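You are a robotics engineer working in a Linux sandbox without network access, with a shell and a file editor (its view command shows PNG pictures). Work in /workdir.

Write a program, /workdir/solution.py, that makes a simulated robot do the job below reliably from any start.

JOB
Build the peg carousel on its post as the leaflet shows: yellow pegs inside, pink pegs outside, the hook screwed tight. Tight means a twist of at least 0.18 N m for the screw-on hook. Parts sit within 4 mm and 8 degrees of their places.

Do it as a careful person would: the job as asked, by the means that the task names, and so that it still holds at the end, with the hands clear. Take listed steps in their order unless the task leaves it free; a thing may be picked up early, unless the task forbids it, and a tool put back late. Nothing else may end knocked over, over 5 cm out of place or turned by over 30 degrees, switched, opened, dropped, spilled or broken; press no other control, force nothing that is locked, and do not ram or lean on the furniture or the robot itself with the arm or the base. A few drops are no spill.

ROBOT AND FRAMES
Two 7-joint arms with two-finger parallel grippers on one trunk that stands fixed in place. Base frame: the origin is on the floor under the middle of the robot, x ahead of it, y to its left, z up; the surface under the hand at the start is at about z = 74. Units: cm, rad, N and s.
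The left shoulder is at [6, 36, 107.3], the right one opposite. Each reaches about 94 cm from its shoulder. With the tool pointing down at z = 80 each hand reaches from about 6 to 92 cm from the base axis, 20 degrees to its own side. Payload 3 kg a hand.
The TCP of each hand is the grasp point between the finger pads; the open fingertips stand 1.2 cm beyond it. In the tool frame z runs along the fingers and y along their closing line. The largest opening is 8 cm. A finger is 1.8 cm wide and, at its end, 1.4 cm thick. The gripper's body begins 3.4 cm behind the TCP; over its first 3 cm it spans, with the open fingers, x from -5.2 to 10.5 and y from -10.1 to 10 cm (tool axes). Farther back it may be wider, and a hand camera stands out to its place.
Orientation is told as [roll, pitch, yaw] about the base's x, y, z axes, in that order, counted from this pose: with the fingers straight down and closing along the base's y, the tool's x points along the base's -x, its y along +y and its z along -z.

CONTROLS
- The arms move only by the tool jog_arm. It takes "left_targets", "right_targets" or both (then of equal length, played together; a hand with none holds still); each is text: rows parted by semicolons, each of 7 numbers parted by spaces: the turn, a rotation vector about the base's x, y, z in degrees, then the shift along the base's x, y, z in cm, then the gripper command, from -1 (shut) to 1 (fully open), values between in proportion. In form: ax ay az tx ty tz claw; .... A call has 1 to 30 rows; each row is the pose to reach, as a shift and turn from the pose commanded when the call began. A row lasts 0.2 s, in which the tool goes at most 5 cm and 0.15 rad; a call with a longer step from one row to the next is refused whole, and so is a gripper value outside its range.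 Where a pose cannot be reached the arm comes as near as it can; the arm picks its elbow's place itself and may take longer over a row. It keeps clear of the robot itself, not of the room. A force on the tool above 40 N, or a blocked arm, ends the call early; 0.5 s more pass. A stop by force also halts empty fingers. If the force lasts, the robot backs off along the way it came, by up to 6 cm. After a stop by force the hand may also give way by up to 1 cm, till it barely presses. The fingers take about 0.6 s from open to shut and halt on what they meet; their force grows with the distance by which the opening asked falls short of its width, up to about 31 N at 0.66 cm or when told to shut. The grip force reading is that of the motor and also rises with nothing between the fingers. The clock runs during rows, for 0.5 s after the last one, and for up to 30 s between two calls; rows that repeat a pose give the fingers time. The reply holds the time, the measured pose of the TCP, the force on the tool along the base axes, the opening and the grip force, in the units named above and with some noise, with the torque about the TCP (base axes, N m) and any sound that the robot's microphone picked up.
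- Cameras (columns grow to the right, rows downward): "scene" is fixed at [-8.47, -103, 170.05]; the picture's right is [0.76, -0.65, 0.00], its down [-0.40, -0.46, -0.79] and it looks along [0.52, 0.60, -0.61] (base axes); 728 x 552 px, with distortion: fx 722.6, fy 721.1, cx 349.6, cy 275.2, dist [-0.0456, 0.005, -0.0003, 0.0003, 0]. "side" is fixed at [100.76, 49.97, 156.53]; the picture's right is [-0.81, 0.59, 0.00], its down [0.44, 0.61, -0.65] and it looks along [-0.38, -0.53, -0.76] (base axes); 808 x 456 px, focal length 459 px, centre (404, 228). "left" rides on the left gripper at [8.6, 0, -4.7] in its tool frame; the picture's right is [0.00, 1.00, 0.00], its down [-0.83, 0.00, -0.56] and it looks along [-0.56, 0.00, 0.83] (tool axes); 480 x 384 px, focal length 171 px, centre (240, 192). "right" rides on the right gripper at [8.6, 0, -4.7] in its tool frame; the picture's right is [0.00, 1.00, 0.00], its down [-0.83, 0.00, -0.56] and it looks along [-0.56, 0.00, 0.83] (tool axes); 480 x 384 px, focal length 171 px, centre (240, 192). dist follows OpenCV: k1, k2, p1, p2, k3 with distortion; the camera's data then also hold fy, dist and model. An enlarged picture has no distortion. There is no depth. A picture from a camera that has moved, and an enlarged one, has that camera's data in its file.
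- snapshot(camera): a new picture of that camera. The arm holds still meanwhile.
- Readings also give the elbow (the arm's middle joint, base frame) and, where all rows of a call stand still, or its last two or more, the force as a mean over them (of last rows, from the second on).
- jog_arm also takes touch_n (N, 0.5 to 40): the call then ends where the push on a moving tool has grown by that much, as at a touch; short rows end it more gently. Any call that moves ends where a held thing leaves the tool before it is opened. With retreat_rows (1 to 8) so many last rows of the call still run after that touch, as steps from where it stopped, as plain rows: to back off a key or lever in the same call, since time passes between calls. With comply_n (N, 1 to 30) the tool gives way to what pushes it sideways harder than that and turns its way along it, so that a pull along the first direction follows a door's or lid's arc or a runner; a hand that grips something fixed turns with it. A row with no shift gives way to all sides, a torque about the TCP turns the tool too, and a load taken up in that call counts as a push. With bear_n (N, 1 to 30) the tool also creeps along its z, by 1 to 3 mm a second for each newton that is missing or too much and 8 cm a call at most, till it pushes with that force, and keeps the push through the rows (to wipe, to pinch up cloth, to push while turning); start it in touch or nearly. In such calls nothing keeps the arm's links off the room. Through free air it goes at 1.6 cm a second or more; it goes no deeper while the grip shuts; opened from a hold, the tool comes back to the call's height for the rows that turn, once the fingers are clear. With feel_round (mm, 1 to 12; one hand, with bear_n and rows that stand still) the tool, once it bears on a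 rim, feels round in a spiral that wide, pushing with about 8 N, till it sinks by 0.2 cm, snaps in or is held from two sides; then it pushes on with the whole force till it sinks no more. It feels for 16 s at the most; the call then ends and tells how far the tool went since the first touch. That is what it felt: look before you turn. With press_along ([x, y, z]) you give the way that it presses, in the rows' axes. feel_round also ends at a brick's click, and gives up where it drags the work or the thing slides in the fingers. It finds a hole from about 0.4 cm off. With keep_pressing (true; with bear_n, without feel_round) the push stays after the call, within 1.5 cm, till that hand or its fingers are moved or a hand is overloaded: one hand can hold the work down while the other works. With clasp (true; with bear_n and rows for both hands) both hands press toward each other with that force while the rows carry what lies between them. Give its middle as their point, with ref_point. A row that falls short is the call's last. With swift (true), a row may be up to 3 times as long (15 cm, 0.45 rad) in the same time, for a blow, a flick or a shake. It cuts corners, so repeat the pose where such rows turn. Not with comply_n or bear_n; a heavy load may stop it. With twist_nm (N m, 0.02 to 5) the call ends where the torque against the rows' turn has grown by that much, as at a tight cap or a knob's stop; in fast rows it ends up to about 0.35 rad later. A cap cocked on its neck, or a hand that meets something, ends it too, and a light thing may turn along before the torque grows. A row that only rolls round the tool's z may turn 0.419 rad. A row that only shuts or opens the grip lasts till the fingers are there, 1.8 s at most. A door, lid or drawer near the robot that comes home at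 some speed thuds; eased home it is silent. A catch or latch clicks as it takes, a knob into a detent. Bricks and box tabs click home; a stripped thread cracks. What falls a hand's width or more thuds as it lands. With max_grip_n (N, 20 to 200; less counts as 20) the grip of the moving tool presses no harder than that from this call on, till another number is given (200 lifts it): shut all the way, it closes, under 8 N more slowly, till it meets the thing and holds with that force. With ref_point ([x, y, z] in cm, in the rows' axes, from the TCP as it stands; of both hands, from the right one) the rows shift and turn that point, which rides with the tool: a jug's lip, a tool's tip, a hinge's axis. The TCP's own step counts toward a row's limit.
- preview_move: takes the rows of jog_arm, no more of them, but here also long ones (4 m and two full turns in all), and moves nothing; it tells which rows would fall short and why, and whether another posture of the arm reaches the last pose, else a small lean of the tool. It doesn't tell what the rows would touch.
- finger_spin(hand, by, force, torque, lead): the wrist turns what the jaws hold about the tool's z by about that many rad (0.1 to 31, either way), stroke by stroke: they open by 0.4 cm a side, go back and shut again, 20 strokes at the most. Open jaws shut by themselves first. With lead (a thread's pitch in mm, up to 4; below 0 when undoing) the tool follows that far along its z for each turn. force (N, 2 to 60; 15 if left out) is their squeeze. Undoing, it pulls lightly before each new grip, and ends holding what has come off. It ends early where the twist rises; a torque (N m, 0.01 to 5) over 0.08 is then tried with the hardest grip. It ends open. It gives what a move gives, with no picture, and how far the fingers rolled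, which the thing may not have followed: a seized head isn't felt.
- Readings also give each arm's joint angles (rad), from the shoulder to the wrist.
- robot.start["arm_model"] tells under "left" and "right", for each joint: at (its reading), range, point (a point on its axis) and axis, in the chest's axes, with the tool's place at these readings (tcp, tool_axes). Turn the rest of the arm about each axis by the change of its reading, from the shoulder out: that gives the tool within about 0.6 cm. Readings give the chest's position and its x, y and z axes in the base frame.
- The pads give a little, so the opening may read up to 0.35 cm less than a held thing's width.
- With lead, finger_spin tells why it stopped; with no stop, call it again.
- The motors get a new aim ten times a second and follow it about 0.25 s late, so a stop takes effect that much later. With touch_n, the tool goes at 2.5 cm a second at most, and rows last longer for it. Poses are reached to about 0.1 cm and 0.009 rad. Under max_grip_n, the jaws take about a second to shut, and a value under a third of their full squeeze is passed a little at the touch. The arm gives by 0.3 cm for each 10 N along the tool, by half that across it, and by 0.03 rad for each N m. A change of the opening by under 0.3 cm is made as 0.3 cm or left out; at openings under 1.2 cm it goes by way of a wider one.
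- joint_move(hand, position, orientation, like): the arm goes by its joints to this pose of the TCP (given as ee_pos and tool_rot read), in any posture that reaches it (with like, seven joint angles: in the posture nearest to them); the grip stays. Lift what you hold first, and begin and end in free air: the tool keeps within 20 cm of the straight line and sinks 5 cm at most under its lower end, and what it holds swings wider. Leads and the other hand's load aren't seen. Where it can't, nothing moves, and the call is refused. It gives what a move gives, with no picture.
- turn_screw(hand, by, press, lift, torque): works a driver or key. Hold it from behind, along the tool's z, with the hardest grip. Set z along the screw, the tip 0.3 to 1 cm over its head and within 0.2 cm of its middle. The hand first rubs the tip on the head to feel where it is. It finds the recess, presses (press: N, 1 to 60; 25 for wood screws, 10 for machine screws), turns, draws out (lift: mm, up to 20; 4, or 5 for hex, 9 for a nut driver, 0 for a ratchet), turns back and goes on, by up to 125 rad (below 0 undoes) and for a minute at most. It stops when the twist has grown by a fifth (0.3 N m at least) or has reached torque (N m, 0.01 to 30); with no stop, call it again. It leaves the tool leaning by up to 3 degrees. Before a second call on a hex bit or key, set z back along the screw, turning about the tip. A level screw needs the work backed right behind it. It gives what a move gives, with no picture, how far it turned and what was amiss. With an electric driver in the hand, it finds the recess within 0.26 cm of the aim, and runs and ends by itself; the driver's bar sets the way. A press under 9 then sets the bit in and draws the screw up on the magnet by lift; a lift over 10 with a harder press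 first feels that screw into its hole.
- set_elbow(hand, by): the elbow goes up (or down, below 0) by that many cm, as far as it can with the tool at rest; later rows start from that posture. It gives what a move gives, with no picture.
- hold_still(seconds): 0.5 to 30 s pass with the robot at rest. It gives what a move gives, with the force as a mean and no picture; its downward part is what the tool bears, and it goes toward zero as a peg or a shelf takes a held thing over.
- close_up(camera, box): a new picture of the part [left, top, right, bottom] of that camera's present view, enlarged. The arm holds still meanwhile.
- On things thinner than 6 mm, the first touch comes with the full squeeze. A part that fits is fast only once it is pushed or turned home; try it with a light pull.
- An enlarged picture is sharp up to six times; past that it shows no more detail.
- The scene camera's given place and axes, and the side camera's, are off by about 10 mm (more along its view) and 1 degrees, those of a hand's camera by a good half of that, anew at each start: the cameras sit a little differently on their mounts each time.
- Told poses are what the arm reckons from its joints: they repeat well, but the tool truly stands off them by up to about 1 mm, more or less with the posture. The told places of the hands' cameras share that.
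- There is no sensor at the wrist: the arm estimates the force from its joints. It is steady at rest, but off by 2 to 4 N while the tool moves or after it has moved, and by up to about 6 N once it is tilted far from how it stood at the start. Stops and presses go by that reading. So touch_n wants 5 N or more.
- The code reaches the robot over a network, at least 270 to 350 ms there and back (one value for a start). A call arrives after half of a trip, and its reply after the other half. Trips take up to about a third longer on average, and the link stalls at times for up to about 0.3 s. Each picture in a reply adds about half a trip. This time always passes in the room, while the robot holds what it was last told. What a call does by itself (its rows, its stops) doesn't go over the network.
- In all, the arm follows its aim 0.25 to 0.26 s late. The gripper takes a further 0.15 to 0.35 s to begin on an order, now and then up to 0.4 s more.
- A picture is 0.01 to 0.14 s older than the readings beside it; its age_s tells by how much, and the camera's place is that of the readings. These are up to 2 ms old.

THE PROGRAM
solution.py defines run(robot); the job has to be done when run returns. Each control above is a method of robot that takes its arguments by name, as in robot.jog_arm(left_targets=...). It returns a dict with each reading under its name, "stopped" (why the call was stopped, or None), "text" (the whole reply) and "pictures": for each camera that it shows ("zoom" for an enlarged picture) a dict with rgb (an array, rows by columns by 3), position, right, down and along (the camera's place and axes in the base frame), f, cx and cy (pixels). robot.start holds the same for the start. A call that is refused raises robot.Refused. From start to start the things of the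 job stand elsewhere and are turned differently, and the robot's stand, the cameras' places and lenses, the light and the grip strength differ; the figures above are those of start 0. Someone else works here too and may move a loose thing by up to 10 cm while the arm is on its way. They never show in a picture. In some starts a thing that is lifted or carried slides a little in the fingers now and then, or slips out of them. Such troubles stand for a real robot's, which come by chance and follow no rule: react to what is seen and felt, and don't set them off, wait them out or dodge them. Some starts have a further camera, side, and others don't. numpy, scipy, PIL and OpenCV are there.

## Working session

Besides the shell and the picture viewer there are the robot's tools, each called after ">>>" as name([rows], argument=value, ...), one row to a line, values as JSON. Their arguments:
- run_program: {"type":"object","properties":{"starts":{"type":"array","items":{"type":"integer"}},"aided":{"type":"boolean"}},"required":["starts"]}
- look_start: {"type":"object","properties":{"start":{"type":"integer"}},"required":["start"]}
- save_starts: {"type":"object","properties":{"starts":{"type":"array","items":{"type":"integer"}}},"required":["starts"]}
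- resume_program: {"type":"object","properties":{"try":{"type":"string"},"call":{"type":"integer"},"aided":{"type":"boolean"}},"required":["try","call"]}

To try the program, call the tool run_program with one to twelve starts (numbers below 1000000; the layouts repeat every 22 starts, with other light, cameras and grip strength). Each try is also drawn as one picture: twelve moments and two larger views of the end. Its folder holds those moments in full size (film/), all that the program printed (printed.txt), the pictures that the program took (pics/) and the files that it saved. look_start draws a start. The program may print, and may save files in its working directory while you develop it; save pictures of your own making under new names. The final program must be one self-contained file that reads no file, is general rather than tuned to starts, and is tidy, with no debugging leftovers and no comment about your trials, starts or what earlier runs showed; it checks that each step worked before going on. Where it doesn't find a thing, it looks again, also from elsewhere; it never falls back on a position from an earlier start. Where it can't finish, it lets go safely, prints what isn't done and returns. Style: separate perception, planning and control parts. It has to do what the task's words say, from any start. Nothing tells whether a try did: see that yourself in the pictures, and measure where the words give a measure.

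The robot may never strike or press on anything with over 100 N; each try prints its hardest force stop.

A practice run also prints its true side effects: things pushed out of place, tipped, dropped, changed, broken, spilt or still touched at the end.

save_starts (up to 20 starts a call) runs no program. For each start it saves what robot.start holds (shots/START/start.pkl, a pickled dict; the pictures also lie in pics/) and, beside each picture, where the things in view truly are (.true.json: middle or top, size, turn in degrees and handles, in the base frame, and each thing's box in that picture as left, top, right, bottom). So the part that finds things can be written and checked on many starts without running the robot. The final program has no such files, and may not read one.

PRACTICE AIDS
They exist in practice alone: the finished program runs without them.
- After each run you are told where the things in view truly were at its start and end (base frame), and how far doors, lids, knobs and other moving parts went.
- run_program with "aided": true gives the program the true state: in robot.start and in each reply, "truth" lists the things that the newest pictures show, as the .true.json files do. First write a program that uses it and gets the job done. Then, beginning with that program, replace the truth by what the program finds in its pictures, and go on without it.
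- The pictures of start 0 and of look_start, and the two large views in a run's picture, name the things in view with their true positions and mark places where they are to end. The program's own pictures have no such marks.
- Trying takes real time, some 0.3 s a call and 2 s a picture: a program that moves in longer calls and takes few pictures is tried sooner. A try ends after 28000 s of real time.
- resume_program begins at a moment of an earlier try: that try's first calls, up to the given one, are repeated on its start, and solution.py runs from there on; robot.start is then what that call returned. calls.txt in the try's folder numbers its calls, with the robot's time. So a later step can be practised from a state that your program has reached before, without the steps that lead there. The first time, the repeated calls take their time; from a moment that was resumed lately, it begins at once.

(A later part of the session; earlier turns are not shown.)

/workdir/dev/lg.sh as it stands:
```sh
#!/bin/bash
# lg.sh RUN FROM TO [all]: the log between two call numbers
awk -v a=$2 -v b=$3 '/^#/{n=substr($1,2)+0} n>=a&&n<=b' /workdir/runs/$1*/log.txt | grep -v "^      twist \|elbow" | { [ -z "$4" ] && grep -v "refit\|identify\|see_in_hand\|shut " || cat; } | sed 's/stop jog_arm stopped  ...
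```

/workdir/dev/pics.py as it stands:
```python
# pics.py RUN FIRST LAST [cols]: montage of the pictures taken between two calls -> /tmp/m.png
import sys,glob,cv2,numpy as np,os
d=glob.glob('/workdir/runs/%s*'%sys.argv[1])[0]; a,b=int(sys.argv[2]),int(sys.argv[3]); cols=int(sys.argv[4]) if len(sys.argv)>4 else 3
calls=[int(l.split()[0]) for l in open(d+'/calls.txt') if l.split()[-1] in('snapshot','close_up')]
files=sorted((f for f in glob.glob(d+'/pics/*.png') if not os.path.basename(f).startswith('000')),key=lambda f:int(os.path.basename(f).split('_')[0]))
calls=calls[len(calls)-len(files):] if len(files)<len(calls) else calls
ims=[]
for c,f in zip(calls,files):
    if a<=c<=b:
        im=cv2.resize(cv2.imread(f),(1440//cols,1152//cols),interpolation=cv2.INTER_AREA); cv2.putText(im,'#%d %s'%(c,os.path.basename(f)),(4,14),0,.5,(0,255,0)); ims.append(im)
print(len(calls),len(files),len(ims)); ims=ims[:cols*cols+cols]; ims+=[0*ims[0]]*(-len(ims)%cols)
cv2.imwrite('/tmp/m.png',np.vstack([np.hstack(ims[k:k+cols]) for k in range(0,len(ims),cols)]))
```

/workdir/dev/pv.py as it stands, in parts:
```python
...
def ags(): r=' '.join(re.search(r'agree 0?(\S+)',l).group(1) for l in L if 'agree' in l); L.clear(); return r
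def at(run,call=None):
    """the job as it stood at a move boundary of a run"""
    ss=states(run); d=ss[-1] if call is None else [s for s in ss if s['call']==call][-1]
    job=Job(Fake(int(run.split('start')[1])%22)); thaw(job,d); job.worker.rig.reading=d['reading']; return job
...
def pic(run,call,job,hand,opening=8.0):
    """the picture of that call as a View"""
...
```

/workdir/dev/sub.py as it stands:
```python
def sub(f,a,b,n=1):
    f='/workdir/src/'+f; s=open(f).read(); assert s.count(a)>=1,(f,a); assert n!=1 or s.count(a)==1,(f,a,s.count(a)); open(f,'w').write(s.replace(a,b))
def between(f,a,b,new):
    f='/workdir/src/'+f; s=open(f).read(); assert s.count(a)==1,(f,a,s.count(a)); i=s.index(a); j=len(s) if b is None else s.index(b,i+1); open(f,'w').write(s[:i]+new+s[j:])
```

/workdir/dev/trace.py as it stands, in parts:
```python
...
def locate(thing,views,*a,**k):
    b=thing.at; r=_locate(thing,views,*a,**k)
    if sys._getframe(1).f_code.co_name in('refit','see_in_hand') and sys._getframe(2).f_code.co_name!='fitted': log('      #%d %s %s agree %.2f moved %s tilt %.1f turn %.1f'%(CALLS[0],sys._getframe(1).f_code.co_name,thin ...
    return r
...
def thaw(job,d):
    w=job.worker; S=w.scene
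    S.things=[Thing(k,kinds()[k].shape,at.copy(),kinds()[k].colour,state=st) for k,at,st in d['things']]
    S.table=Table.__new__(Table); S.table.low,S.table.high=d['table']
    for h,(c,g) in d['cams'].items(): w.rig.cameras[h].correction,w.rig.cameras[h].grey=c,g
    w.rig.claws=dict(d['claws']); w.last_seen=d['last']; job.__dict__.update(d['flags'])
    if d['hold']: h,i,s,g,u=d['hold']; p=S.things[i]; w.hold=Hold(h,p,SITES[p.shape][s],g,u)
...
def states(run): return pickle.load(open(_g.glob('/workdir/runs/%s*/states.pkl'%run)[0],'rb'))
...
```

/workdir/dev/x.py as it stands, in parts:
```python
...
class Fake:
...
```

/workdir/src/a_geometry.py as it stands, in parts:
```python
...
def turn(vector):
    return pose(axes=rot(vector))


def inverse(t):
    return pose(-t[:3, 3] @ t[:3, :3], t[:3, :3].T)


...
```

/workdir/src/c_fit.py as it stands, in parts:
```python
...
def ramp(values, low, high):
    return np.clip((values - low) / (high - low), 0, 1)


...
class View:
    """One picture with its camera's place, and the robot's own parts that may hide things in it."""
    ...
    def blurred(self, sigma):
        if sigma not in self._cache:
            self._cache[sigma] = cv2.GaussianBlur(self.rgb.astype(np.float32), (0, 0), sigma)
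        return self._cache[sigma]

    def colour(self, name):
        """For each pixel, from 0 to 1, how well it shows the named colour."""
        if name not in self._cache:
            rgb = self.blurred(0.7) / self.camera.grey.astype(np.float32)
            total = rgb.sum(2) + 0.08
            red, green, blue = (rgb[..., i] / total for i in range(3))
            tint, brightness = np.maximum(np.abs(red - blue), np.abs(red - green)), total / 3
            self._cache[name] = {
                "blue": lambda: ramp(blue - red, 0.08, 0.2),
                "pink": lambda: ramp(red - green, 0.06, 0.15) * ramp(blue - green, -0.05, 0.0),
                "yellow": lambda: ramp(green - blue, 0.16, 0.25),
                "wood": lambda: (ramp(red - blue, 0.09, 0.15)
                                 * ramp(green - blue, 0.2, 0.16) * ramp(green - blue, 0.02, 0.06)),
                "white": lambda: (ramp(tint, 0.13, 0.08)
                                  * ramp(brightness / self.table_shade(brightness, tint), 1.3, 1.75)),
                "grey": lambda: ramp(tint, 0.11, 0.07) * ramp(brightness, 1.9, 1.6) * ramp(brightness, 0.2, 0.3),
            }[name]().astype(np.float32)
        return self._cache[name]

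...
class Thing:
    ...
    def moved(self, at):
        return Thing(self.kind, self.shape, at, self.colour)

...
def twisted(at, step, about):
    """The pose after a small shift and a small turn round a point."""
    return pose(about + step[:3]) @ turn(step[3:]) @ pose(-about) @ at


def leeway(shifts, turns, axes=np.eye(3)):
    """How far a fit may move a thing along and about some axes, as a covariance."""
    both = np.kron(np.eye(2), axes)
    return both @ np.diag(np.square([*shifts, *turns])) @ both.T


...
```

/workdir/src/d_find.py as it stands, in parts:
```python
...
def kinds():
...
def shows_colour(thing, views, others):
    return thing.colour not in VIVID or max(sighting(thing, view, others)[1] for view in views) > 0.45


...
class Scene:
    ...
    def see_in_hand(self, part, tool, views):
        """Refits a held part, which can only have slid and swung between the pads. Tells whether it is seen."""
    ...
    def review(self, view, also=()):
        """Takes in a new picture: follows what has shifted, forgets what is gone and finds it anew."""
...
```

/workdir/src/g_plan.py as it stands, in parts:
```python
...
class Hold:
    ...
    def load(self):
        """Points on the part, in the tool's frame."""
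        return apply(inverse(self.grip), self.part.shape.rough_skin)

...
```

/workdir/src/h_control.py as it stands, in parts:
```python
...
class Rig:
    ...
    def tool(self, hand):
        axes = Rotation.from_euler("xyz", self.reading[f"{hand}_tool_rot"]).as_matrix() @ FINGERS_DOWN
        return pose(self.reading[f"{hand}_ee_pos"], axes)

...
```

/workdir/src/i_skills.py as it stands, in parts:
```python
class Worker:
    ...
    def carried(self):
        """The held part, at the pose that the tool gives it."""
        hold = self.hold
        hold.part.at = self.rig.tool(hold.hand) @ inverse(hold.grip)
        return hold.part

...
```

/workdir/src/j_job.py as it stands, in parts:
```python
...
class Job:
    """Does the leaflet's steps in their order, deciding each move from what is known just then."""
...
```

```bash
cd /workdir; cat src/j_job.py src/h_control.py; cat dev/pv.py dev/regress.py
```

```text
# ======================================================================================================================
# The job
# ======================================================================================================================

class Job:
    """Does the leaflet's steps in their order, deciding each move from what is known just then."""
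    STEPS = ("hub", "arm", "hook", "yellow peg", "pink peg")
    MOST_TROUBLES, MOST_MOVES, MOST_SHOVES = 15, 190, 36

    def __init__(self, robot):
        self.worker = Worker(robot)
        self.scene = self.worker.scene
        self.surveyed = self.tight = self.trued = self.checked = False
        self.purpose, self.given_up_on, self.shoves, self.shoved_with = "mount", [], 0, None

    def left(self, kind):
        return kinds()[kind].count - len(self.scene.of(kind, "mounted"))

    def step(self):
        """The kind of part whose turn it is."""
        return next((kind for kind in self.STEPS if self.left(kind)), None)

    def undone(self):
        """What remains to be done, in words."""
        words = [f"{self.left(kind)} x {kind} to mount" for kind in self.STEPS if self.left(kind)]
        return words + ["the hook to screw tight"] * (not self.tight) + ["the last check"] * (not self.checked)

    def progress(self):
        return sum(thing.state == "mounted" for thing in self.scene.things) + self.surveyed + self.tight

    def do(self):
        """Goes on as long as there is progress to show for the moves made and the troubles met."""
        moves = troubles = farthest = 0
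        while self.undone() and troubles < self.MOST_TROUBLES and moves < self.MOST_MOVES:
            try:
                self.next_move()
            except Exception as trouble:
                print(f"Trying again: {trouble}.")
                troubles += 1
            moves += 1
            if self.progress() > farthest:
                moves, troubles, self.shoves, farthest = 0, 0, 0, self.progress()
                self.worker.mishaps, self.worker.safe_height = [], TABLE

    def next_move(self):
        worker, scene = self.worker, self.scene
        self.tight = self.tight and not self.left("hook")
        if not self.surveyed:
            worker.survey()
            self.surveyed = True
        elif worker.hold and self.purpose != "shove":
            self.go_on(worker.hold)
        elif scene.missing() not in ([], self.given_up_on):
            worker.search()
            self.given_up_on = scene.missing()
        elif worker.hold:
            self.shove_with(worker.hold)
        elif not self.left("hook") and not self.tight:
            worker.screw_hook()
            self.tight = True
        elif self.tight and not self.trued:
            self.trued = True
            worker.true_up((0.45, 0.55))
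        elif self.step():
            self.fetch(self.step())
        else:
            worker.true_up(np.linspace(0.18, 0.3, 7))
            self.checked = True

    def take(self, pick, purpose):
        """Makes the pick, if there is one, and tells whether there was."""
        if pick:
            self.purpose = purpose
            self.worker.pick(pick)
        return bool(pick)

    def borrow(self, plan):
        """Makes sure of the stuck parts, or picks up a peg that would help to shove them. Tells whether it did."""
        for part in plan.stuck_parts():
            if not part.sure and self.shoves < self.MOST_SHOVES:
                self.shoves += 1
                self.worker.look_again(part)
                return True
        hanging = [part for part in self.scene.of(self.step(), "mounted") if part.shape is PEG]
        pegs = [part for part in self.scene.loose_parts() if part.shape is PEG] + hanging
        stuck = plan.stuck_parts() if self.shoves < self.MOST_SHOVES else []
        pick = stuck and (plan.borrowing(stuck, pegs) or plan.unhanging(stuck, hanging))
        self.shoves += 2 * bool(pick)
        return self.take(pick, "shove")

    def shove(self, push):
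        """Makes the shove, if there is one, and tells whether it did."""
        if not push or self.shoves >= self.MOST_SHOVES:
            return False
        self.shoves, self.shoved_with = self.shoves + 1, self.worker.hold
        self.worker.push(push)
        return True

    def fetch(self, kind):
        """Picks up a part that the carousel would hem in, or else one to mount, or frees one of them to pick up."""
        plan, parts = self.worker.planner(), self.scene.of(kind, "loose")
        if not parts:
            self.given_up_on = []
            raise Trouble(f"no {kind} is in sight")
        parts.sort(key=lambda part: np.linalg.norm(part.middle - self.scene.the("post").middle))
        if self.clear_ground(plan):
            return
        pick = plan.pick_to_mount(parts)
        if pick and pick.cost < AWKWARD:
            self.take(pick, "mount")
            return
        shift = plan.best_pick([part for part in parts if len(part.lay_at) < 4], plan.cost_to_lay)
        if not (self.take(shift if shift and shift.cost < AWKWARD else plan.blocker(parts), "shift")
                or self.borrow(plan) or self.take(pick, "mount") or self.take(shift, "shift")
                or self.shove(plan.push(parts, FINGER_PUSHERS))):
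            self.worker.forget(parts[0])
            raise Trouble(f"no {kind} can be gripped")

    def clear_ground(self, plan):
        """Makes a move toward getting the parts out of tight places while there is room. Tells whether it did."""
        parts = [part for part in plan.would_be_trapped() if len(part.lay_at) < 4]
        if not parts and self.step() != "hub":
            return False
        pick, purpose = plan.best_pick(parts, plan.cost_to_lay), "mount" if "peg" in self.step() else "shift"
        return (pick and pick.cost < AWKWARD and self.take(pick, purpose) or self.take(plan.blocker(parts), "shift")
                or self.borrow(plan) or self.take(pick, purpose)
                or self.shove(plan.push(plan.stuck_parts(), FINGER_PUSHERS)))

    def shove_with(self, hold):
        """Gets the borrowed peg held by its head, and shoves with it for as long as that is of use."""
        plan = self.worker.planner()
        handover = not (hold.endways or hold.unsure) and plan.handover(hold, plan.head_takeovers(hold))
        if handover:
            self.worker.hand_over(*handover)
        elif hold.unsure or not hold.endways or not self.shove(plan.push_with(hold, self.shoved_with is hold)):
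            self.purpose = "shift" if plan.would_be_trapped() else "mount"

    def go_on(self, hold):
        """Mounts the held part, or hands it to the hand that can, or lays it where it is better placed."""
        worker, plan = self.worker, self.worker.planner()
        if self.purpose == "mount" and hold.part.kind == self.step() and not hold.unsure:
            if plan.seats(hold):
                return worker.mount(plan.seats(hold)[0])
            handover = plan.handover(hold, plan.takeovers(hold)) or plan.handover(hold, plan.relays(hold))
            if handover:
                return worker.hand_over(*handover)
        lay = plan.spot(hold)
        if lay:
            return worker.put_down(lay)
        handover = plan.handover(hold, plan.side_takeovers(hold))
        if handover:
            return worker.hand_over(*handover)
        worker.lower_and_let_go()
        raise Trouble(f"there was no better place to put the {hold.part.kind} down")

    def wind_up(self):
        """Puts down what is held and takes both hands away."""
        worker = self.worker
        self.purpose = "mount" if self.purpose == "shove" else "shift"
        for attempt in range(6):
            try:
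                if worker.hold and attempt < 3:
                    self.go_on(worker.hold)
                elif worker.hold:
                    worker.lower_and_let_go()
                else:
                    for hand in sorted(HANDS, key=lambda hand: -gap(worker.rig.tool(hand), PARKED[hand])[0]):
                        worker.park(hand)
                    return
            except Exception as trouble:
                print(f"While winding up: {trouble}.")


def run(robot):
    job = Job(robot)
    job.do()
    job.wind_up()
    print(f"Not done: {', '.join(job.undone())}." if job.undone() else "The carousel is built.")


# ======================================================================================================================
# Control: the calls to the robot
# ======================================================================================================================

class Trouble(Exception):
    """A step went wrong; it may be tried again."""


class Rig:
    """The robot's controls, in terms of poses."""

    def __init__(self, robot):
        self.robot = robot
        self.reading = robot.start
        chest = pose(self.reading["chest position"], np.transpose(self.reading["chest axes"]))
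        self.chains = {hand: Chain(self.reading["arm_model"][hand], chest) for hand in HANDS}
        self.cameras = {hand: Camera() for hand in HANDS}
        self.claws = {hand: self.claw_for(self.opening(hand)) for hand in HANDS}

    @staticmethod
    def claw_for(opening):
        return float(np.clip(2 * opening / MAX_OPENING - 1, -1, 1))

    def tool(self, hand):
        axes = Rotation.from_euler("xyz", self.reading[f"{hand}_tool_rot"]).as_matrix() @ FINGERS_DOWN
        return pose(self.reading[f"{hand}_ee_pos"], axes)

    def joints(self, hand):
        return np.array(self.reading[f"{hand}_joint angles"])

    def opening(self, hand):
        return self.reading[f"{hand}_opening"]

    def twist(self, hand):
        """The torque against a clockwise turn, taken at rest."""
        self.call("hold_still", seconds=0.5)
        return self.reading[f"{hand}_ft_torque"][2]

    def gripper(self, hand, with_camera=True):
        return Thing("gripper", gripper_shape(self.opening(hand), with_camera), self.tool(hand))

    @property
    def stopped(self):
        return self.reading["stopped"]

    def call(self, name, **given):
        try:
            self.reading = getattr(self.robot, name)(**given)
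        except self.robot.Refused as refusal:
            raise Trouble(f"{name} was refused: {refusal}") from None

    def rows(self, hand, path):
        start, turns = self.tool(hand), [np.zeros(3)]
        for at in path:
            short = rotvec(at[:3, :3] @ start[:3, :3].T)
            turns.append(min(short, short - 2 * np.pi * unit(short), key=lambda way: np.linalg.norm(way - turns[-1])))
        return [(*np.degrees(way), *(at[:3, 3] - start[:3, 3]), self.claws[hand]) for way, at in zip(turns[1:], path)]

    @staticmethod
    def targets(hand, rows):
        return {f"{hand}_targets": "; ".join(" ".join(f"{value:.3f}" for value in row) for row in rows)}

    def jog(self, hand, rows, **options):
        self.call("jog_arm", **self.targets(hand, rows), **options)

    def reached(self, hand, target):
        far, angle = gap(self.tool(hand), target)
        return not self.stopped and far < 0.5 and angle < 0.04

    def can_glide(self, hand, path):
        """Whether the arm can follow these poses from its present posture."""
        some = path[np.unique(np.linspace(0, len(path) - 1, 20).astype(int))]
        return "short" not in self.robot.preview_move(**self.targets(hand, self.rows(hand, some)))["text"]

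    def glide(self, hand, *targets, step=3.5, swing=0.13, **options):
        """Straight on through these tool poses. Tells whether the tool got to the last one."""
        path = evenly(steps_through([self.tool(hand), *targets], step / 4, swing / 4), self.tool(hand), step, swing)
        for first in range(0, len(path), 30):
            self.jog(hand, self.rows(hand, path[first:first + 30]), **options)
            if self.stopped:
                break
        return self.reached(hand, targets[-1])

    def swing(self, hand, target, posture):
        """By the joints to a tool pose. Tells whether the tool got there."""
        angles = Rotation.from_matrix(target[:3, :3] @ FINGERS_DOWN).as_euler("xyz")
        try:
            self.call("joint_move", hand=hand, position=target[:3, 3].tolist(), orientation=angles.tolist(),
                      like=posture.tolist())
        except Trouble:
            return False
        return self.reached(hand, target)

    def follow(self, hand, route):
        """Along a route, by the joints where the arm can't glide along it. Tells whether the tool got to its end."""
        path, postures = route.path, route.postures
        if not (route.plain and self.can_glide(hand, path)):
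            return all(self.swing(hand, path[k], postures[k]) for k in milestones(postures))
        if self.glide(hand, *path):
            self.mind_elbow(hand, postures[-1])
        return self.reached(hand, path[-1])

    def mind_elbow(self, hand, posture):
        """Raises the elbow if it has sunk away from where this posture has it."""
        now, planned = self.chains[hand].forward([self.joints(hand), posture])[1][:, 3]
        if np.linalg.norm(planned - now) > 6 and planned[2] > now[2] + 0.5:
            self.call("set_elbow", hand=hand, by=planned[2] - now[2])

    def set_opening(self, hand, opening):
        self.claws[hand] = self.claw_for(opening)
        self.jog(hand, [(0, 0, 0, 0, 0, 0, self.claws[hand])] * 2)

    def shut(self, hand):
        """Grips with full force and gives the opening that is left."""
        self.set_opening(hand, 0)
        return self.opening(hand)

    def view(self, hand, point=None, radius=None):
        """A picture from the hand's camera: the whole view, or the ball of that radius round a point enlarged."""
        if point is None:
            picture = self.robot.snapshot(camera=hand)["pictures"][hand]
        else:
            picture = self.robot.close_up(camera=hand, box=self.zoom_box(hand, point, radius))["pictures"]["zoom"]
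        return self.as_view(hand, picture)

    def as_view(self, hand, picture):
        return View(picture, self.cameras[hand], [self.gripper(hand, False), self.gripper(OTHER[hand])])

    def zoom_box(self, hand, point, radius):
        lens = self.robot.start["pictures"][hand]
        size = np.array(lens["rgb"].shape[1::-1])
        local = apply(inverse(self.tool(hand) @ CAMERA_MOUNT @ self.cameras[hand].correction), point)
        depth = max(local[2], 1.0)
        middle = local[:2] / depth * lens["f"] + (lens["cx"], lens["cy"])
        half = size / 2 * np.clip(2 * radius * lens["f"] * np.linalg.norm(local) / depth ** 2 / size[1], 1 / 6, 1)
        middle = np.clip(middle, half, size - half)
        return [int(round(value)) for value in (*(middle - half), *(middle + half))]
# perception harness on saved runs (no stubs)
import sys,time,pickle,glob as _g
exec(open('/workdir/dev/x.py').read())
exec(open('/workdir/dev/trace.py').read())
L=[]; log=lambda *a:L.append(a[0])
import re
def ags(): r=' '.join(re.search(r'agree 0?(\S+)',l).group(1) for l in L if 'agree' in l); L.clear(); return r
def at(run,call=None):
    """the job as it stood at a move boundary of a run"""
    ss=states(run); d=ss[-1] if call is None else [s for s in ss if s['call']==call][-1]
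    job=Job(Fake(int(run.split('start')[1])%22)); thaw(job,d); job.worker.rig.reading=d['reading']; return job
def show(job,kinds_=None):
    for t in job.scene.things:
        if kinds_ is None or t.kind in kinds_: print(' ',t.kind,t.state,np.round(t.middle,2),'z-axis',np.round(t.at[:3,2],2),'yaw %.1f'%np.degrees(yaw_of(t.at)))
def pic(run,call,job,hand,opening=8.0):
    """the picture of that call as a View"""
    import glob,os,json
    d=glob.glob('/workdir/runs/%s*'%run)[0]
    calls=[int(l.split()[0]) for l in open(d+'/calls.txt') if l.split()[-1] in('snapshot','close_up')]
    files=sorted((f for f in glob.glob(d+'/pics/*.png') if not os.path.basename(f).startswith('000')),key=lambda f:int(os.path.basename(f).split('_')[0]))
    f=dict(zip(calls[len(calls)-len(files):],files))[call]
    p={k:np.array(v) if isinstance(v,list) else v for k,v in json.load(open(f[:-4]+'.json')).items()}; p['rgb']=cv2.imread(f)[...,::-1].copy()
    v=View(p,job.worker.rig.cameras[hand],[])
    m=v.told@inverse(CAMERA_MOUNT); v.blockers=[Thing('gripper',gripper_shape(opening,False),m)]
    return v
import os; os.environ['OMP_NUM_THREADS']=os.environ['OPENBLAS_NUM_THREADS']='1'
exec(open('/workdir/dev/x.py').read()); cv2.setNumThreads(1)
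for n in sys.argv[1:]: perceive(int(n)); sys.stdout.flush()
```

```bash
cd /workdir; cat > /tmp/y1.py <<'EOF'
exec(open('/workdir/dev/pv.py').read())
job=at('041_start125',1313)
print({h:c.grey for h,c in job.worker.rig.cameras.items()})
ims=[]
for call in (1319,1325,1328):
    try:
        v=pic('041_start125',call,job,'right')
    except Exception as e:
        print(call,e); continue
    y=v.colour('yellow'); w=v.colour('wood'); p=v.colour('pink')
    ims.append(np.hstack([v.rgb,np.dstack([y*255,w*255,p*255]).astype(np.uint8)]))
cv2.imwrite('/tmp/m.png',np.vstack(ims)[...,::-1])
EOF
python /tmp/y1.py; grep -n "stop" runs/041_start130/log.txt | grep -v "stop None" | grep -i "force" | head
```

```text
{'left': array([72.2 , 70.81, 64.43], dtype=float32), 'right': array([53.85, 51.98, 46.84], dtype=float32)}
261:      #755 stop jog_arm stopped in row 3 (right hand): the force on the tool changed by as much as was asked; the commanded pose now lies on the row's lin ([50.6, 14.8, 89.6], [-1.0, -1.0, 3.0])
292:      #856 stop jog_arm stopped in row 2 (left hand): the force on the tool changed by as much as was asked; the commanded pose now lies on the row's line ([35.1, 52.0, 75.7], [1.0, 2.0, 1.0])
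299:      #876 stop jog_arm stopped in row 6 (left hand): the force on the tool passed its limit at 40 N (the readings are from after the stop); the commanded ([35.9, 43.1, 75.4], [-2.0, -3.0, -0.0])
300:      #877 stop jog_arm stopped in row 5 (left hand): the force on the tool changed by as much as was asked; the commanded pose now lies on the row's line ([35.9, 44.7, 75.4], [-0.0, -2.0, -1.0])
320:      #933 stop jog_arm stopped in row 2 (left hand): the force on the tool changed by as much as was asked; the commanded pose now lies on the row's line ([38.0, 49.7, 75.7], [-1.0, 1.0, 2.0])
326:      #947 stop jog_arm stopped in row 5 (left hand): the force on the tool passed its limit at 40 N (the readings are from after the stop); the commanded ([38.8, 50.7, 75.8], [1.0, 1.0, -2.0])
334:      #961 stop jog_arm stopped in row 2 (left hand): the force on the tool changed by as much as was asked; the commanded pose now lies on the row's line ([44.5, 48.8, 75.4], [-2.0, -0.0, -0.0])
340:      #975 stop jog_arm stopped in row 12 (left hand): the force on the tool changed by as much as was asked; the commanded pose now lies on the row's lin ([42.3, 53.2, 75.9], [0.0, 2.0, -1.0])
```

View /tmp/m.png

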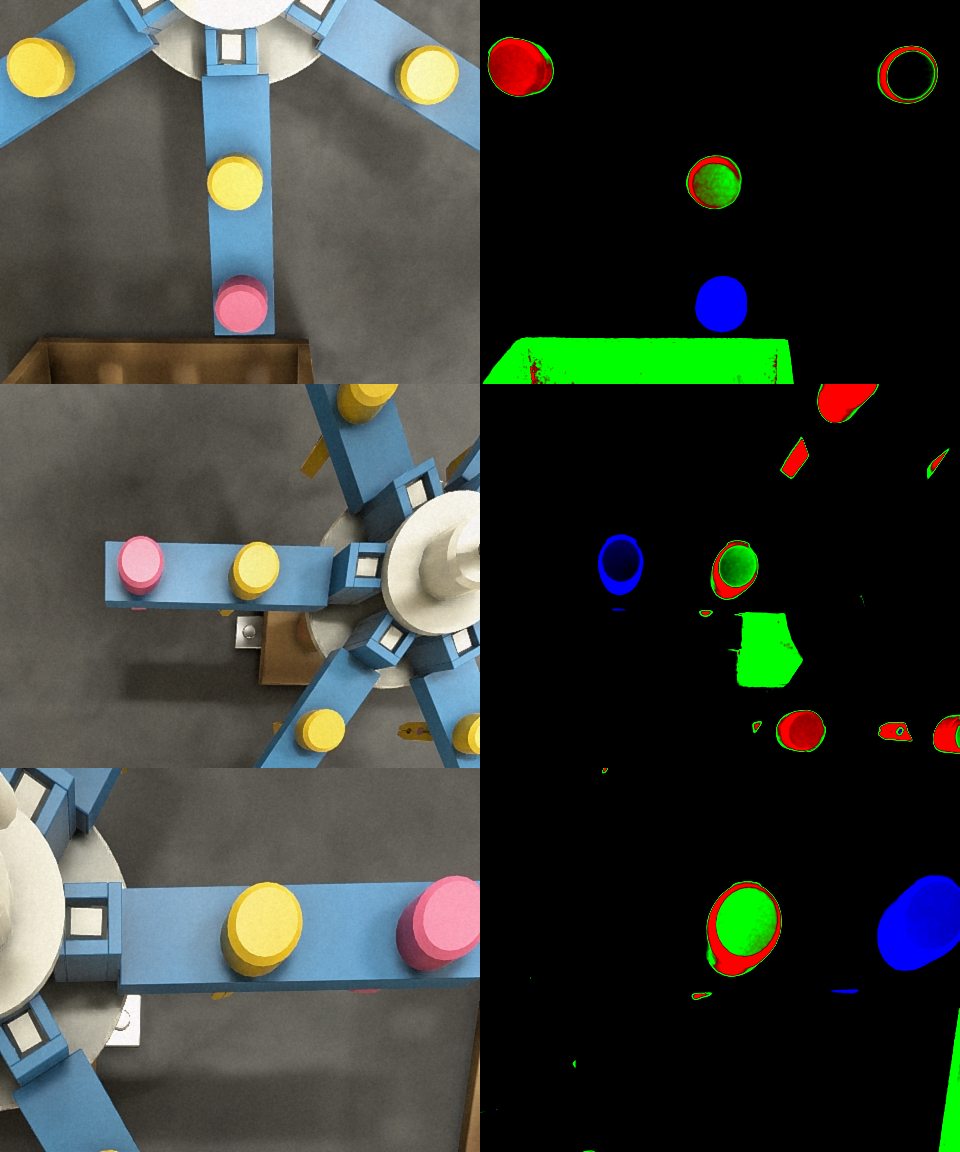

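```bash
cd /workdir; cat > /tmp/e.py <<'EOF'
exec(open('/workdir/dev/sub.py').read())
sub('c_fit.py','''        """For each pixel, from 0 to 1, how well it shows the named colour."""
        if name not in self._cache:
            rgb = self.blurred(0.7) / self.camera.grey.astype(np.float32)
''','''        """For each pixel, from 0 to 1, how well it shows the named colour; colours wash out in the glare."""
        if name not in self._cache:
            red_glare, green_glare = (ramp(self.blurred(0.7)[..., i], 190, 230) for i in (0, 1))
            rgb = self.blurred(0.7) / self.camera.grey.astype(np.float32)
''')
sub('c_fit.py','''"pink": lambda: ramp(red - green, 0.06, 0.15) * ramp(blue - green, -0.05, 0.0),
                "yellow": lambda: ramp(green - blue, 0.16, 0.25),
''','''"pink": lambda: ramp((red - green) * (1 + red_glare), 0.06, 0.15) * ramp(blue - green, -0.05, 0.0),
                "yellow": lambda: ramp((green - blue) * (1 + 2 * green_glare), 0.16, 0.25),
''')
EOF
python /tmp/e.py; python /tmp/y1.py
cat > /tmp/y2.py <<'EOF'
exec(open('/workdir/dev/pv.py').read())
import glob,os,json
out=[]
for d in sorted(glob.glob('/workdir/runs/03[5-9]_*')+glob.glob('/workdir/runs/04*')):
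    run=os.path.basename(d)
    try: ss=states(run)
    except Exception as e: continue
    try:
        job=Job(Fake(int(run.split('start')[1])%22)); thaw(job,ss[-1])
    except Exception as e: print(run,'thaw',e); continue
    cams=job.worker.rig.cameras
    files=sorted(glob.glob(d+'/pics/*.png'))[4::9]
    best=(0,None)
    for f in files:
        if not ('left' in f or 'right' in f): continue
        hand='left' if 'left' in f else 'right'
        p={k:np.array(v) if isinstance(v,list) else v for k,v in json.load(open(f[:-4]+'.json')).items()}; p['rgb']=cv2.imread(f)[...,::-1].copy()
        v=View(p,cams[hand],[])
        rgb=v.blurred(0.7)/v.camera.grey; tot=rgb.sum(2)+.08; r,g,b=(rgb[...,i]/tot for i in range(3))
        dy=v.colour('yellow')-ramp(g-b,.16,.25); dp=v.colour('pink')-ramp(r-g,.06,.15)*ramp(b-g,-.05,0)
        s=dy.sum()+dp.sum()
        if s>best[0]: best=(s,np.hstack([v.rgb,np.dstack([dy*255,0*dy,dp*255]).clip(0,255).astype(np.uint8)]))
    out.append((best[0],run,best[1]))
out.sort(key=lambda t:-t[0])
print([(r,int(s)) for s,r,_ in out[:14]])
ims=[cv2.resize(i,(480,192)) for _,_,i in out[:15]]
cv2.imwrite('/tmp/m2.png',np.vstack([np.hstack(ims[k:k+3]) for k in range(0,15,3)])[...,::-1])
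EOF
ls runs/041_start125/pics | head -8; python /tmp/y2.py
```

```text
{'left': array([72.2 , 70.81, 64.43], dtype=float32), 'right': array([53.85, 51.98, 46.84], dtype=float32)}
000_left.json
000_left.png
000_right.json
000_right.png
000_scene.json
000_scene.png
000_side.json
000_side.png
[('041_start126', 540), ('039_start111', 370), ('037_start104', 245), ('040_start118', 196), ('040_start120', 190), ('041_start125', 186), ('039_start114', 174), ('041_start133', 153), ('037_start106', 141), ('035_start40', 87), ('037_start100', 67), ('039_start128', 66), ('037_start108', 60), ('041_start124', 37)]
```

View /tmp/m.png

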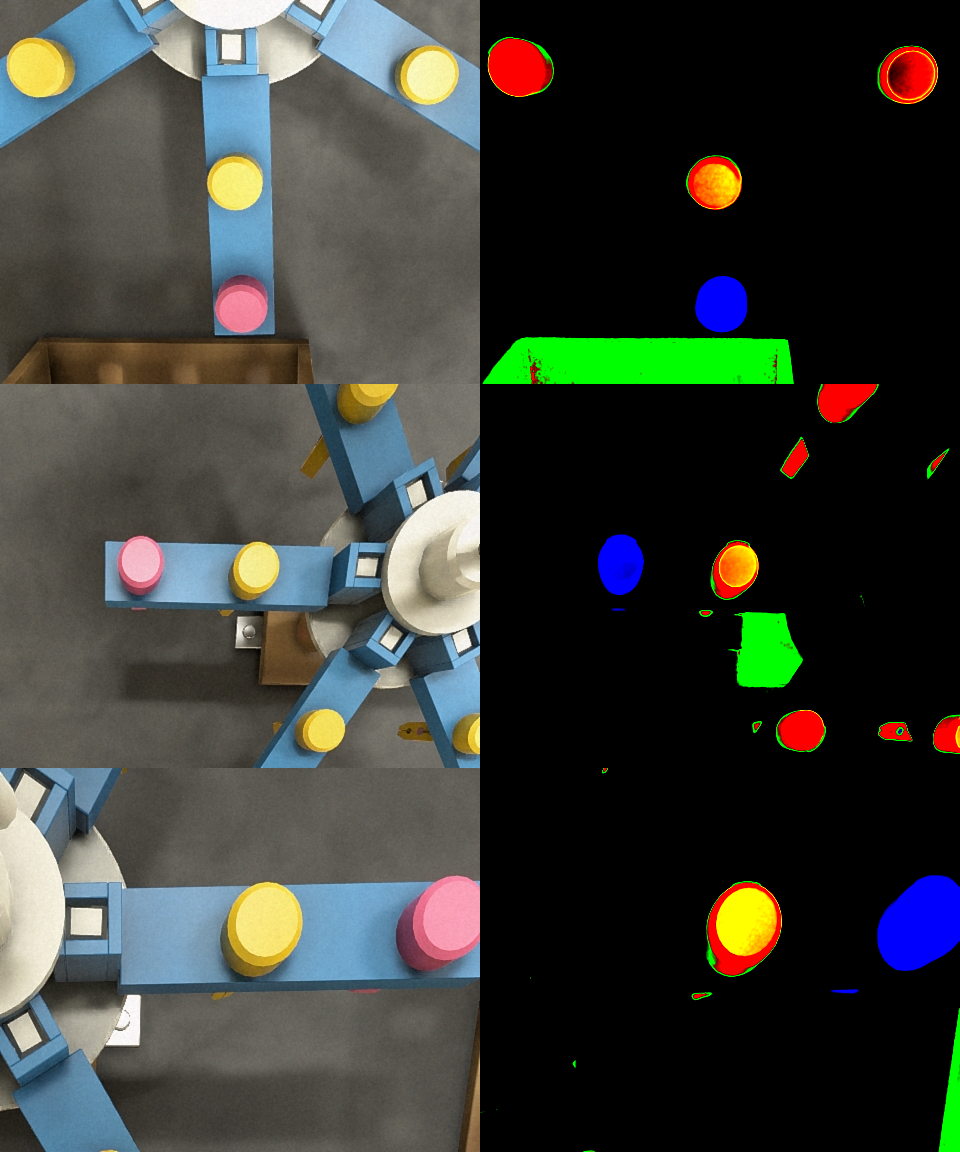

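View /tmp/m2.png

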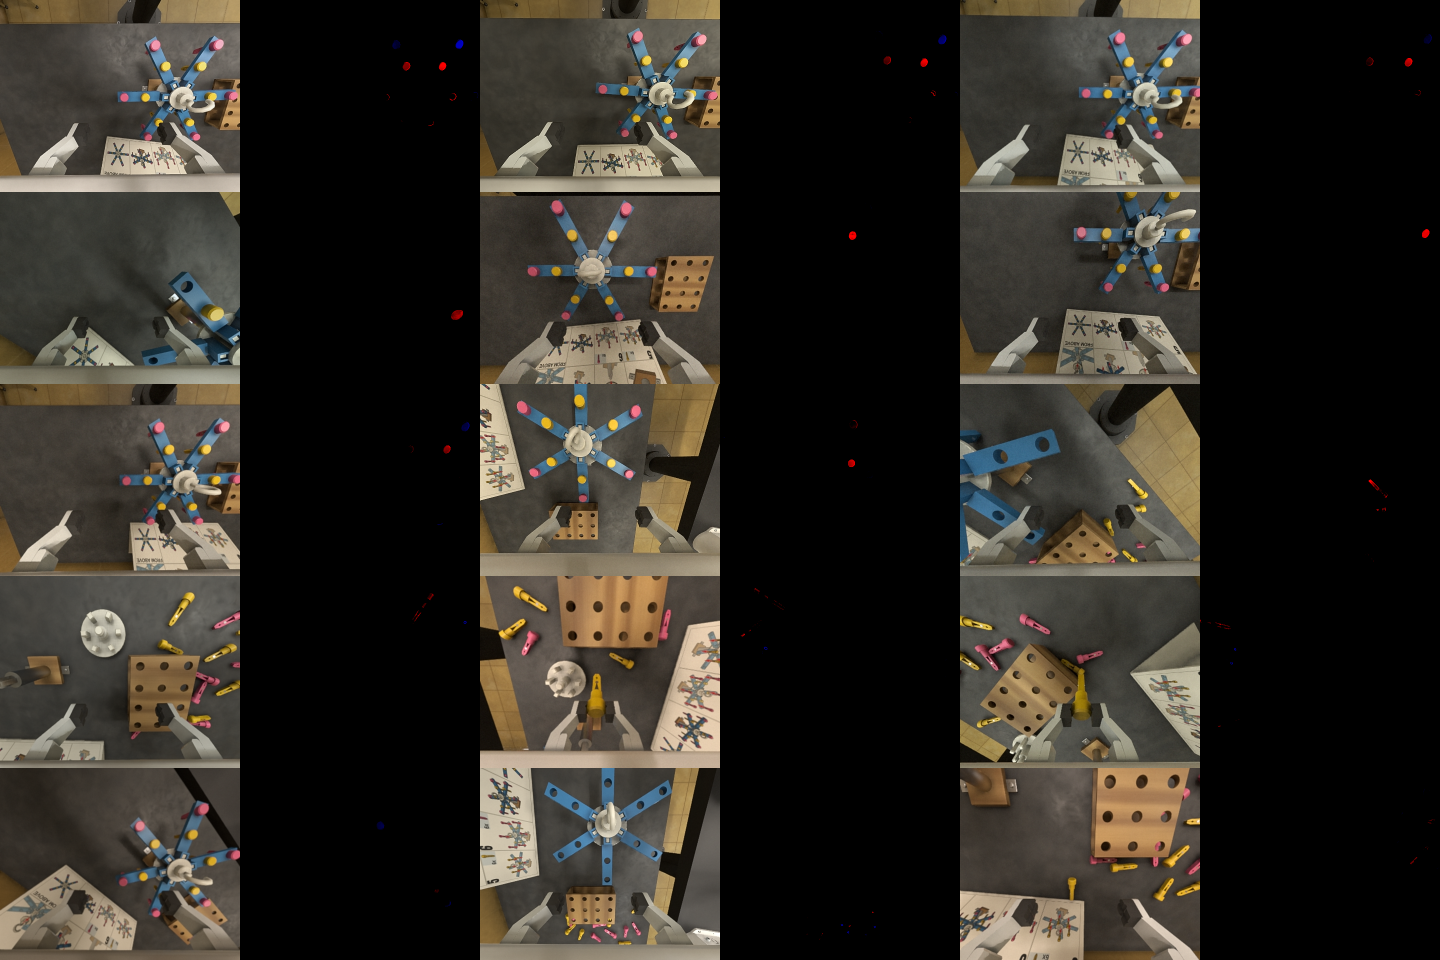

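```bash
cd /workdir; sed -i 's/(1 + 2 \* green_glare)/(1 + 3 * green_glare)/' src/c_fit.py; python /tmp/y2.py; dev/lg.sh 041_start124 255 410 | cut -c1-190 | head -70; python dev/pics.py 041_start124 275 320 4
```

```text
[('041_start126', 554), ('039_start111', 381), ('040_start118', 333), ('037_start104', 252), ('040_start120', 209), ('041_start125', 191), ('039_start114', 177), ('041_start133', 158), ('037_start106', 145), ('035_start40', 102), ('039_start128', 78), ('037_start100', 72), ('037_start108', 64), ('037_start81', 40)]
#267 t527 search
#270 t530 push right yellow peg [71.23 13.83 74.91] from [70.19 7.1 80.55] by [-0.04 13.73 0. ] tilt32 cost1.58
#270 t530 look_again yellow peg [71.23 13.83 74.91] ['right']
#282 t559 search
#285 t562 push right yellow peg [61.27 19.35 74.83] from [58.05 18.71 80.83] by [1.46 3.56 0. ] tilt23 cost1.50
#285 t562 look_again yellow peg [61.27 19.35 74.83] ['right']
 #294 row 1 (right hand): touch ([57.6, 19.9, 85.7], [2.0, -0.0, 0.0])
#295 t577 search
#298 t582 push right yellow peg [61.27 19.26 74.84] from [58.15 18.95 81.2 ] by [-0.01 4.02 0. ] tilt13 cost1.90
#298 t582 look_again yellow peg [61.27 19.26 74.84] ['right']
 !! the pink peg can't be made out in the right hand
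#305 t594 hand_over to left [-0. -0.76 -2.66] [68.52 -3.07 87.53]
 !! the pink peg can't be made out in the right hand
#312 t613 hand_over to left [-0. -0.76 -2.66] [68.52 -3.07 87.53]
 !! the pink peg can't be made out in the right hand
#320 t633 hand_over to left [-0. -0.76 -2.66] [68.52 -3.07 87.53]
 !! the pink peg can't be made out in the right hand
#328 t653 hand_over to left [-0. -0.76 -2.66] [68.52 -3.07 87.53]
 !! the pink peg can't be made out in the right hand
#336 t673 hand_over to left [-0. -0.76 -2.66] [68.52 -3.07 87.53]
 !! the pink peg can't be made out in the right hand
#344 t692 hand_over to left [-0. -0.76 -2.66] [68.52 -3.07 87.53]
 !! the pink peg can't be made out in the right hand
#352 t711 hand_over to left [-0. -0.76 -2.66] [68.52 -3.07 87.53]
 !! the pink peg can't be made out in the right hand
#360 t730 hand_over to left [-0. -0.76 -2.66] [68.52 -3.07 87.53]
 !! the pink peg can't be made out in the right hand
#368 t749 hand_over to left [-0. -0.76 -2.66] [68.52 -3.07 87.53]
 !! the pink peg can't be made out in the right hand
#376 t769 hand_over to left [-0. -0.76 -2.66] [68.52 -3.07 87.53]
 !! the pink peg can't be made out in the right hand
#384 t788 hand_over to left [-0. -0.76 -2.66] [68.52 -3.07 87.53]
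 !! the pink peg can't be made out in the right hand
#392 t807 hand_over to left [-0. -0.76 -2.66] [68.52 -3.07 87.53]
 !! the pink peg can't be made out in the right hand
#400 t826 hand_over to left [-0. -0.76 -2.66] [68.52 -3.07 87.53]
#408 t845 put_down right pink peg site(0, 0, -0.6) [37.53 20.89 78.59] tilt43 open3.6 cost0.38
300 300 13
```

View /tmp/m.png

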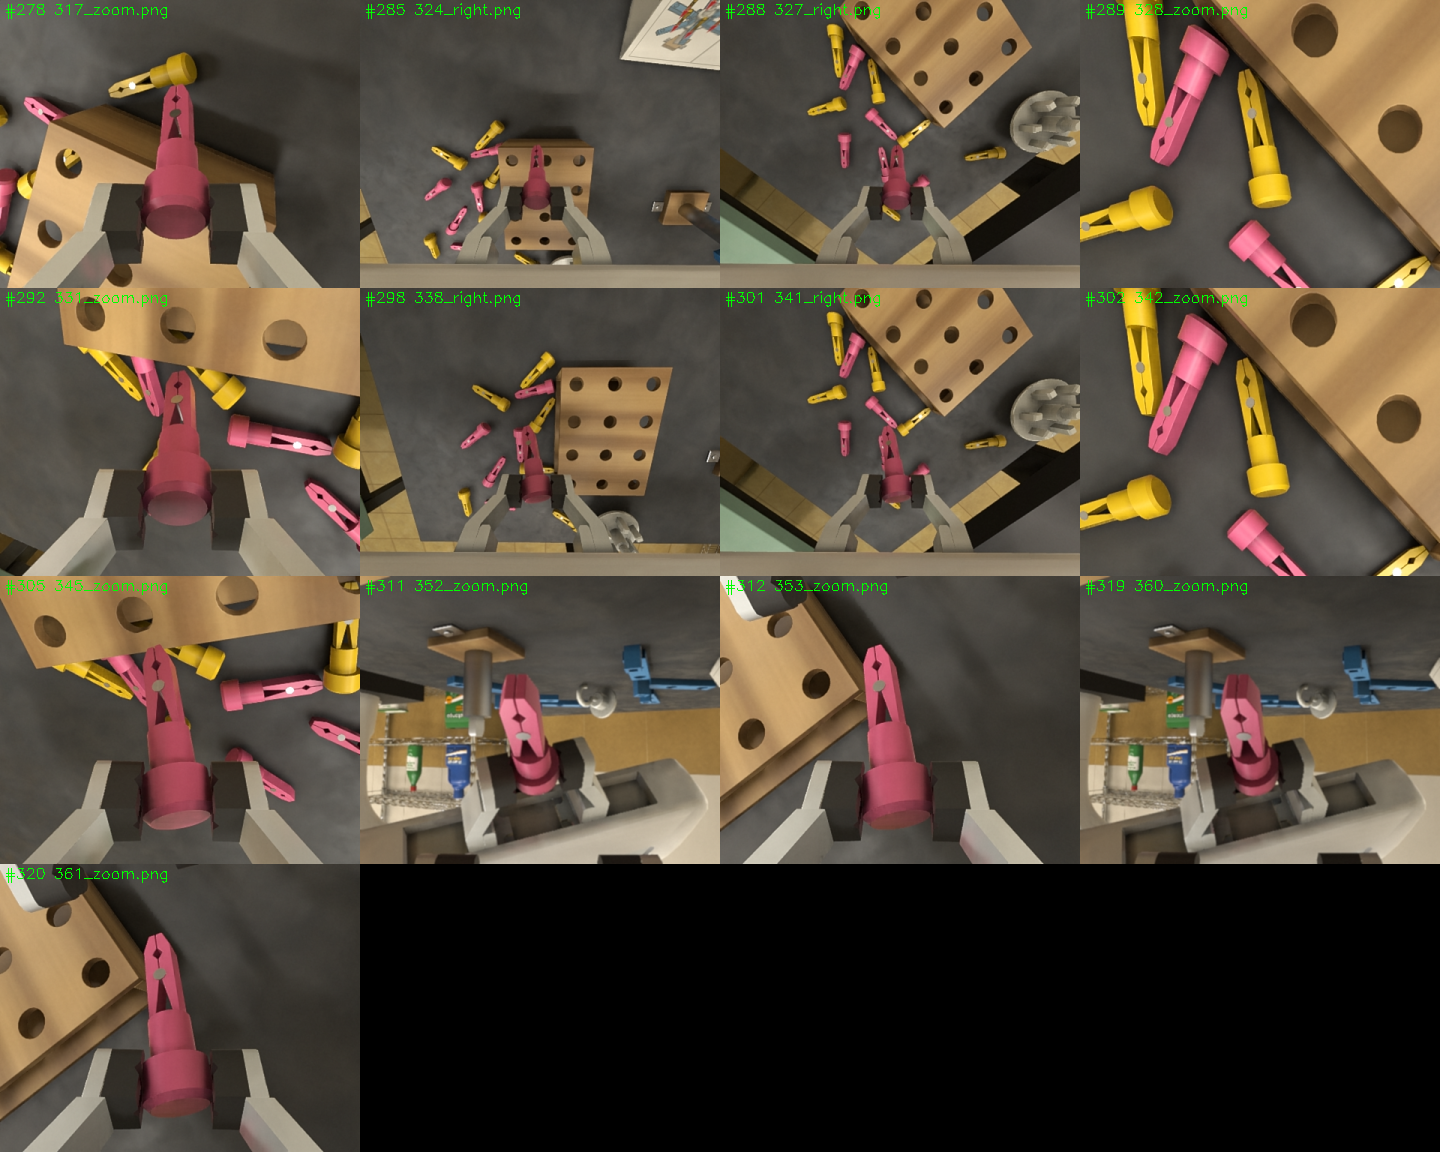

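```bash
cd /workdir; grep -n "unsure" src/*.py; cat > /tmp/e.py <<'EOF'
exec(open('/workdir/dev/sub.py').read())
between('d_find.py','    def see_in_hand(self, part, tool, views):','    def review(self','''    def see_in_hand(self, part, tool, views):
        """Refits a held part, which may have slid and swung between the pads, or be cocked. Tells if it is seen."""
        def fitted(swing, cocking=0.0):
            trial = part.moved(twisted(part.at, np.r_[0, 0, 0, tool[:3, :3] @ (cocking, swing, 0)], tool[:3, 3]))
            play = abs(cocking)
            room = leeway((0.6, 0.08 + 2 * play, 0.6), (0.04 + play, 0.25, 0.03 + play), tool[:3, :3])
            agreement = locate(trial, views, 1.8, 0.4, room, (), tool @ turn(X * np.pi / 2), kinds()[part.kind].rolls)
            doubt = 0.2 * bool(swing) + 0.1 * bool(cocking)
            return (agreement - doubt) * (not doubt or shows_colour(trial, views, ())), trial.at

        tries = [fitted(0)]
        if tries[0][0] < 0.7:
            tries += [fitted(swing) for swing in (0.7, -0.7, 1.4, -1.4)] + [fitted(0, 0.14), fitted(0, -0.14)]
        agreement, at = max(tries, key=lambda option: option[0])
        if agreement > 0.6:
            part.at = at
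        return agreement > 0.6

''')
EOF
python /tmp/e.py; grep -n -A22 "def see_in_hand" src/d_find.py | tail -8
cat > /tmp/h1.py <<'EOF'
exec(open('/workdir/dev/pv.py').read())
run='041_start124'
for call,pc in ((305,305),(312,312),(320,320)):
    job=at(run,call); w=job.worker; part=w.carried(); tool=w.rig.tool('right')
    v=pic(run,pc,job,'right',2.1)
    t=time.time(); print(w.scene.see_in_hand(part,tool,[v]), np.round((inverse(tool)@part.at)[:3,2:].T,2), ags(), time.time()-t)
EOF
python /tmp/h1.py; dev/lg.sh 041_start130 850 980 | cut -c1-190
```

```text
src/g_plan.py:54:    unsure: bool = False
src/i_skills.py:196:            hold.unsure = True
src/i_skills.py:276:        if not self.hold.unsure and not self.see_hold():
src/j_job.py:134:        handover = not (hold.endways or hold.unsure) and plan.handover(hold, plan.head_takeovers(hold))
src/j_job.py:137:        elif hold.unsure or not hold.endways or not self.shove(plan.push_with(hold, self.shoved_with is hold)):
src/j_job.py:143:        if self.purpose == "mount" and hold.part.kind == self.step() and not hold.unsure:
525-            part.at = at
526-        return agreement > 0.6
527-
528-    def review(self, view, also=()):
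529-        """Takes in a new picture: follows what has shifted, forgets what is gone and finds it anew."""
530-        for thing in [*self.loose_parts(), *self.of("rack")]:
531-            others = [*near(thing, self.present(), 20), *also]
532-            seen, shown = sighting(thing, view, others)
True [[-0.24  0.16 -0.96]
 [-0.36  0.17 -0.27]]  0.8173508644104004
True [[-0.24  0.16 -0.96]
 [-0.39  0.09 -0.26]]  0.8506290912628174
True [[-0.24  0.15 -0.96]
 [-0.44  0.14 -0.28]]  0.7642924785614014
#857 t1777 search
#860 t1781 push left yellow peg [36.3 46.45 74.84] from [35.84 40.96 75.35] by [ 0.02 13.98 0. ] tilt13 cost2.07
#860 t1781 look_again yellow peg [36.3 46.45 74.84] ['left']
 #876 row 6 (left hand): the force on the tool passed its limit at 40 N (the readings are from after the stop); the commanded ([35.9, 43.1, 75.4], [-2
 #877 row 5 (left hand): touch ([35.9, 44.7, 75.4], [-0.0, -2.0, -1.0])
#878 t1814 search
#881 t1821 pick left yellow peg site(0, 0, -4.3) [35.78 49.31 75.52] tilt15 open2.9 cost1.52
#889 t1836 hand_over to right [0. 0. 0.22] [ 45.46 -25.66 88.2 ]
#904 t1865 mount on arm [42.83 18.81 88.12] tilt15 cost0.40
#920 t1898 push left yellow peg [39.76 51.71 74.83] from [38.07 49.71 75.7 ] by [6.41 6.39 0. ] tilt23 cost1.05
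#920 t1898 look_again yellow peg [39.76 51.71 74.83] ['left']
 #933 row 2 (left hand): touch ([38.0, 49.7, 75.7], [-1.0, 1.0, 2.0])
#934 t1930 search
#937 t1936 push left yellow peg [39.96 51.62 74.84] from [38.29 49.25 75.7 ] by [3.56 8.57 0. ] tilt23 cost1.46
#937 t1936 look_again yellow peg [39.96 51.62 74.84] ['left']
 #947 row 5 (left hand): the force on the tool passed its limit at 40 N (the readings are from after the stop); the commanded ([38.8, 50.7, 75.8], [1.
#948 t1957 search
#951 t1961 push left yellow peg [40.64 52.46 74.84] from [44.51 48.73 75.35] by [-6.34 6.36 0. ] tilt13 cost1.11
#951 t1961 look_again yellow peg [40.64 52.46 74.84] ['left']
 #961 row 2 (left hand): touch ([44.5, 48.8, 75.4], [-2.0, -0.0, -0.0])
#962 t1985 search
#965 t1991 push left yellow peg [40.66 52.47 74.84] from [44.19 48.61 75.84] by [-3.43 8.31 0. ] tilt32 cost1.53
#965 t1991 look_again yellow peg [40.66 52.47 74.84] ['left']
 #975 row 12 (left hand): touch ([42.3, 53.2, 75.9], [0.0, 2.0, -1.0])
#977 t2020 search
#980 t2024 pick left yellow peg site(0, 0, -2.75) [38.64 59.49 75.69] tilt15 open3.4 cost0.19
```

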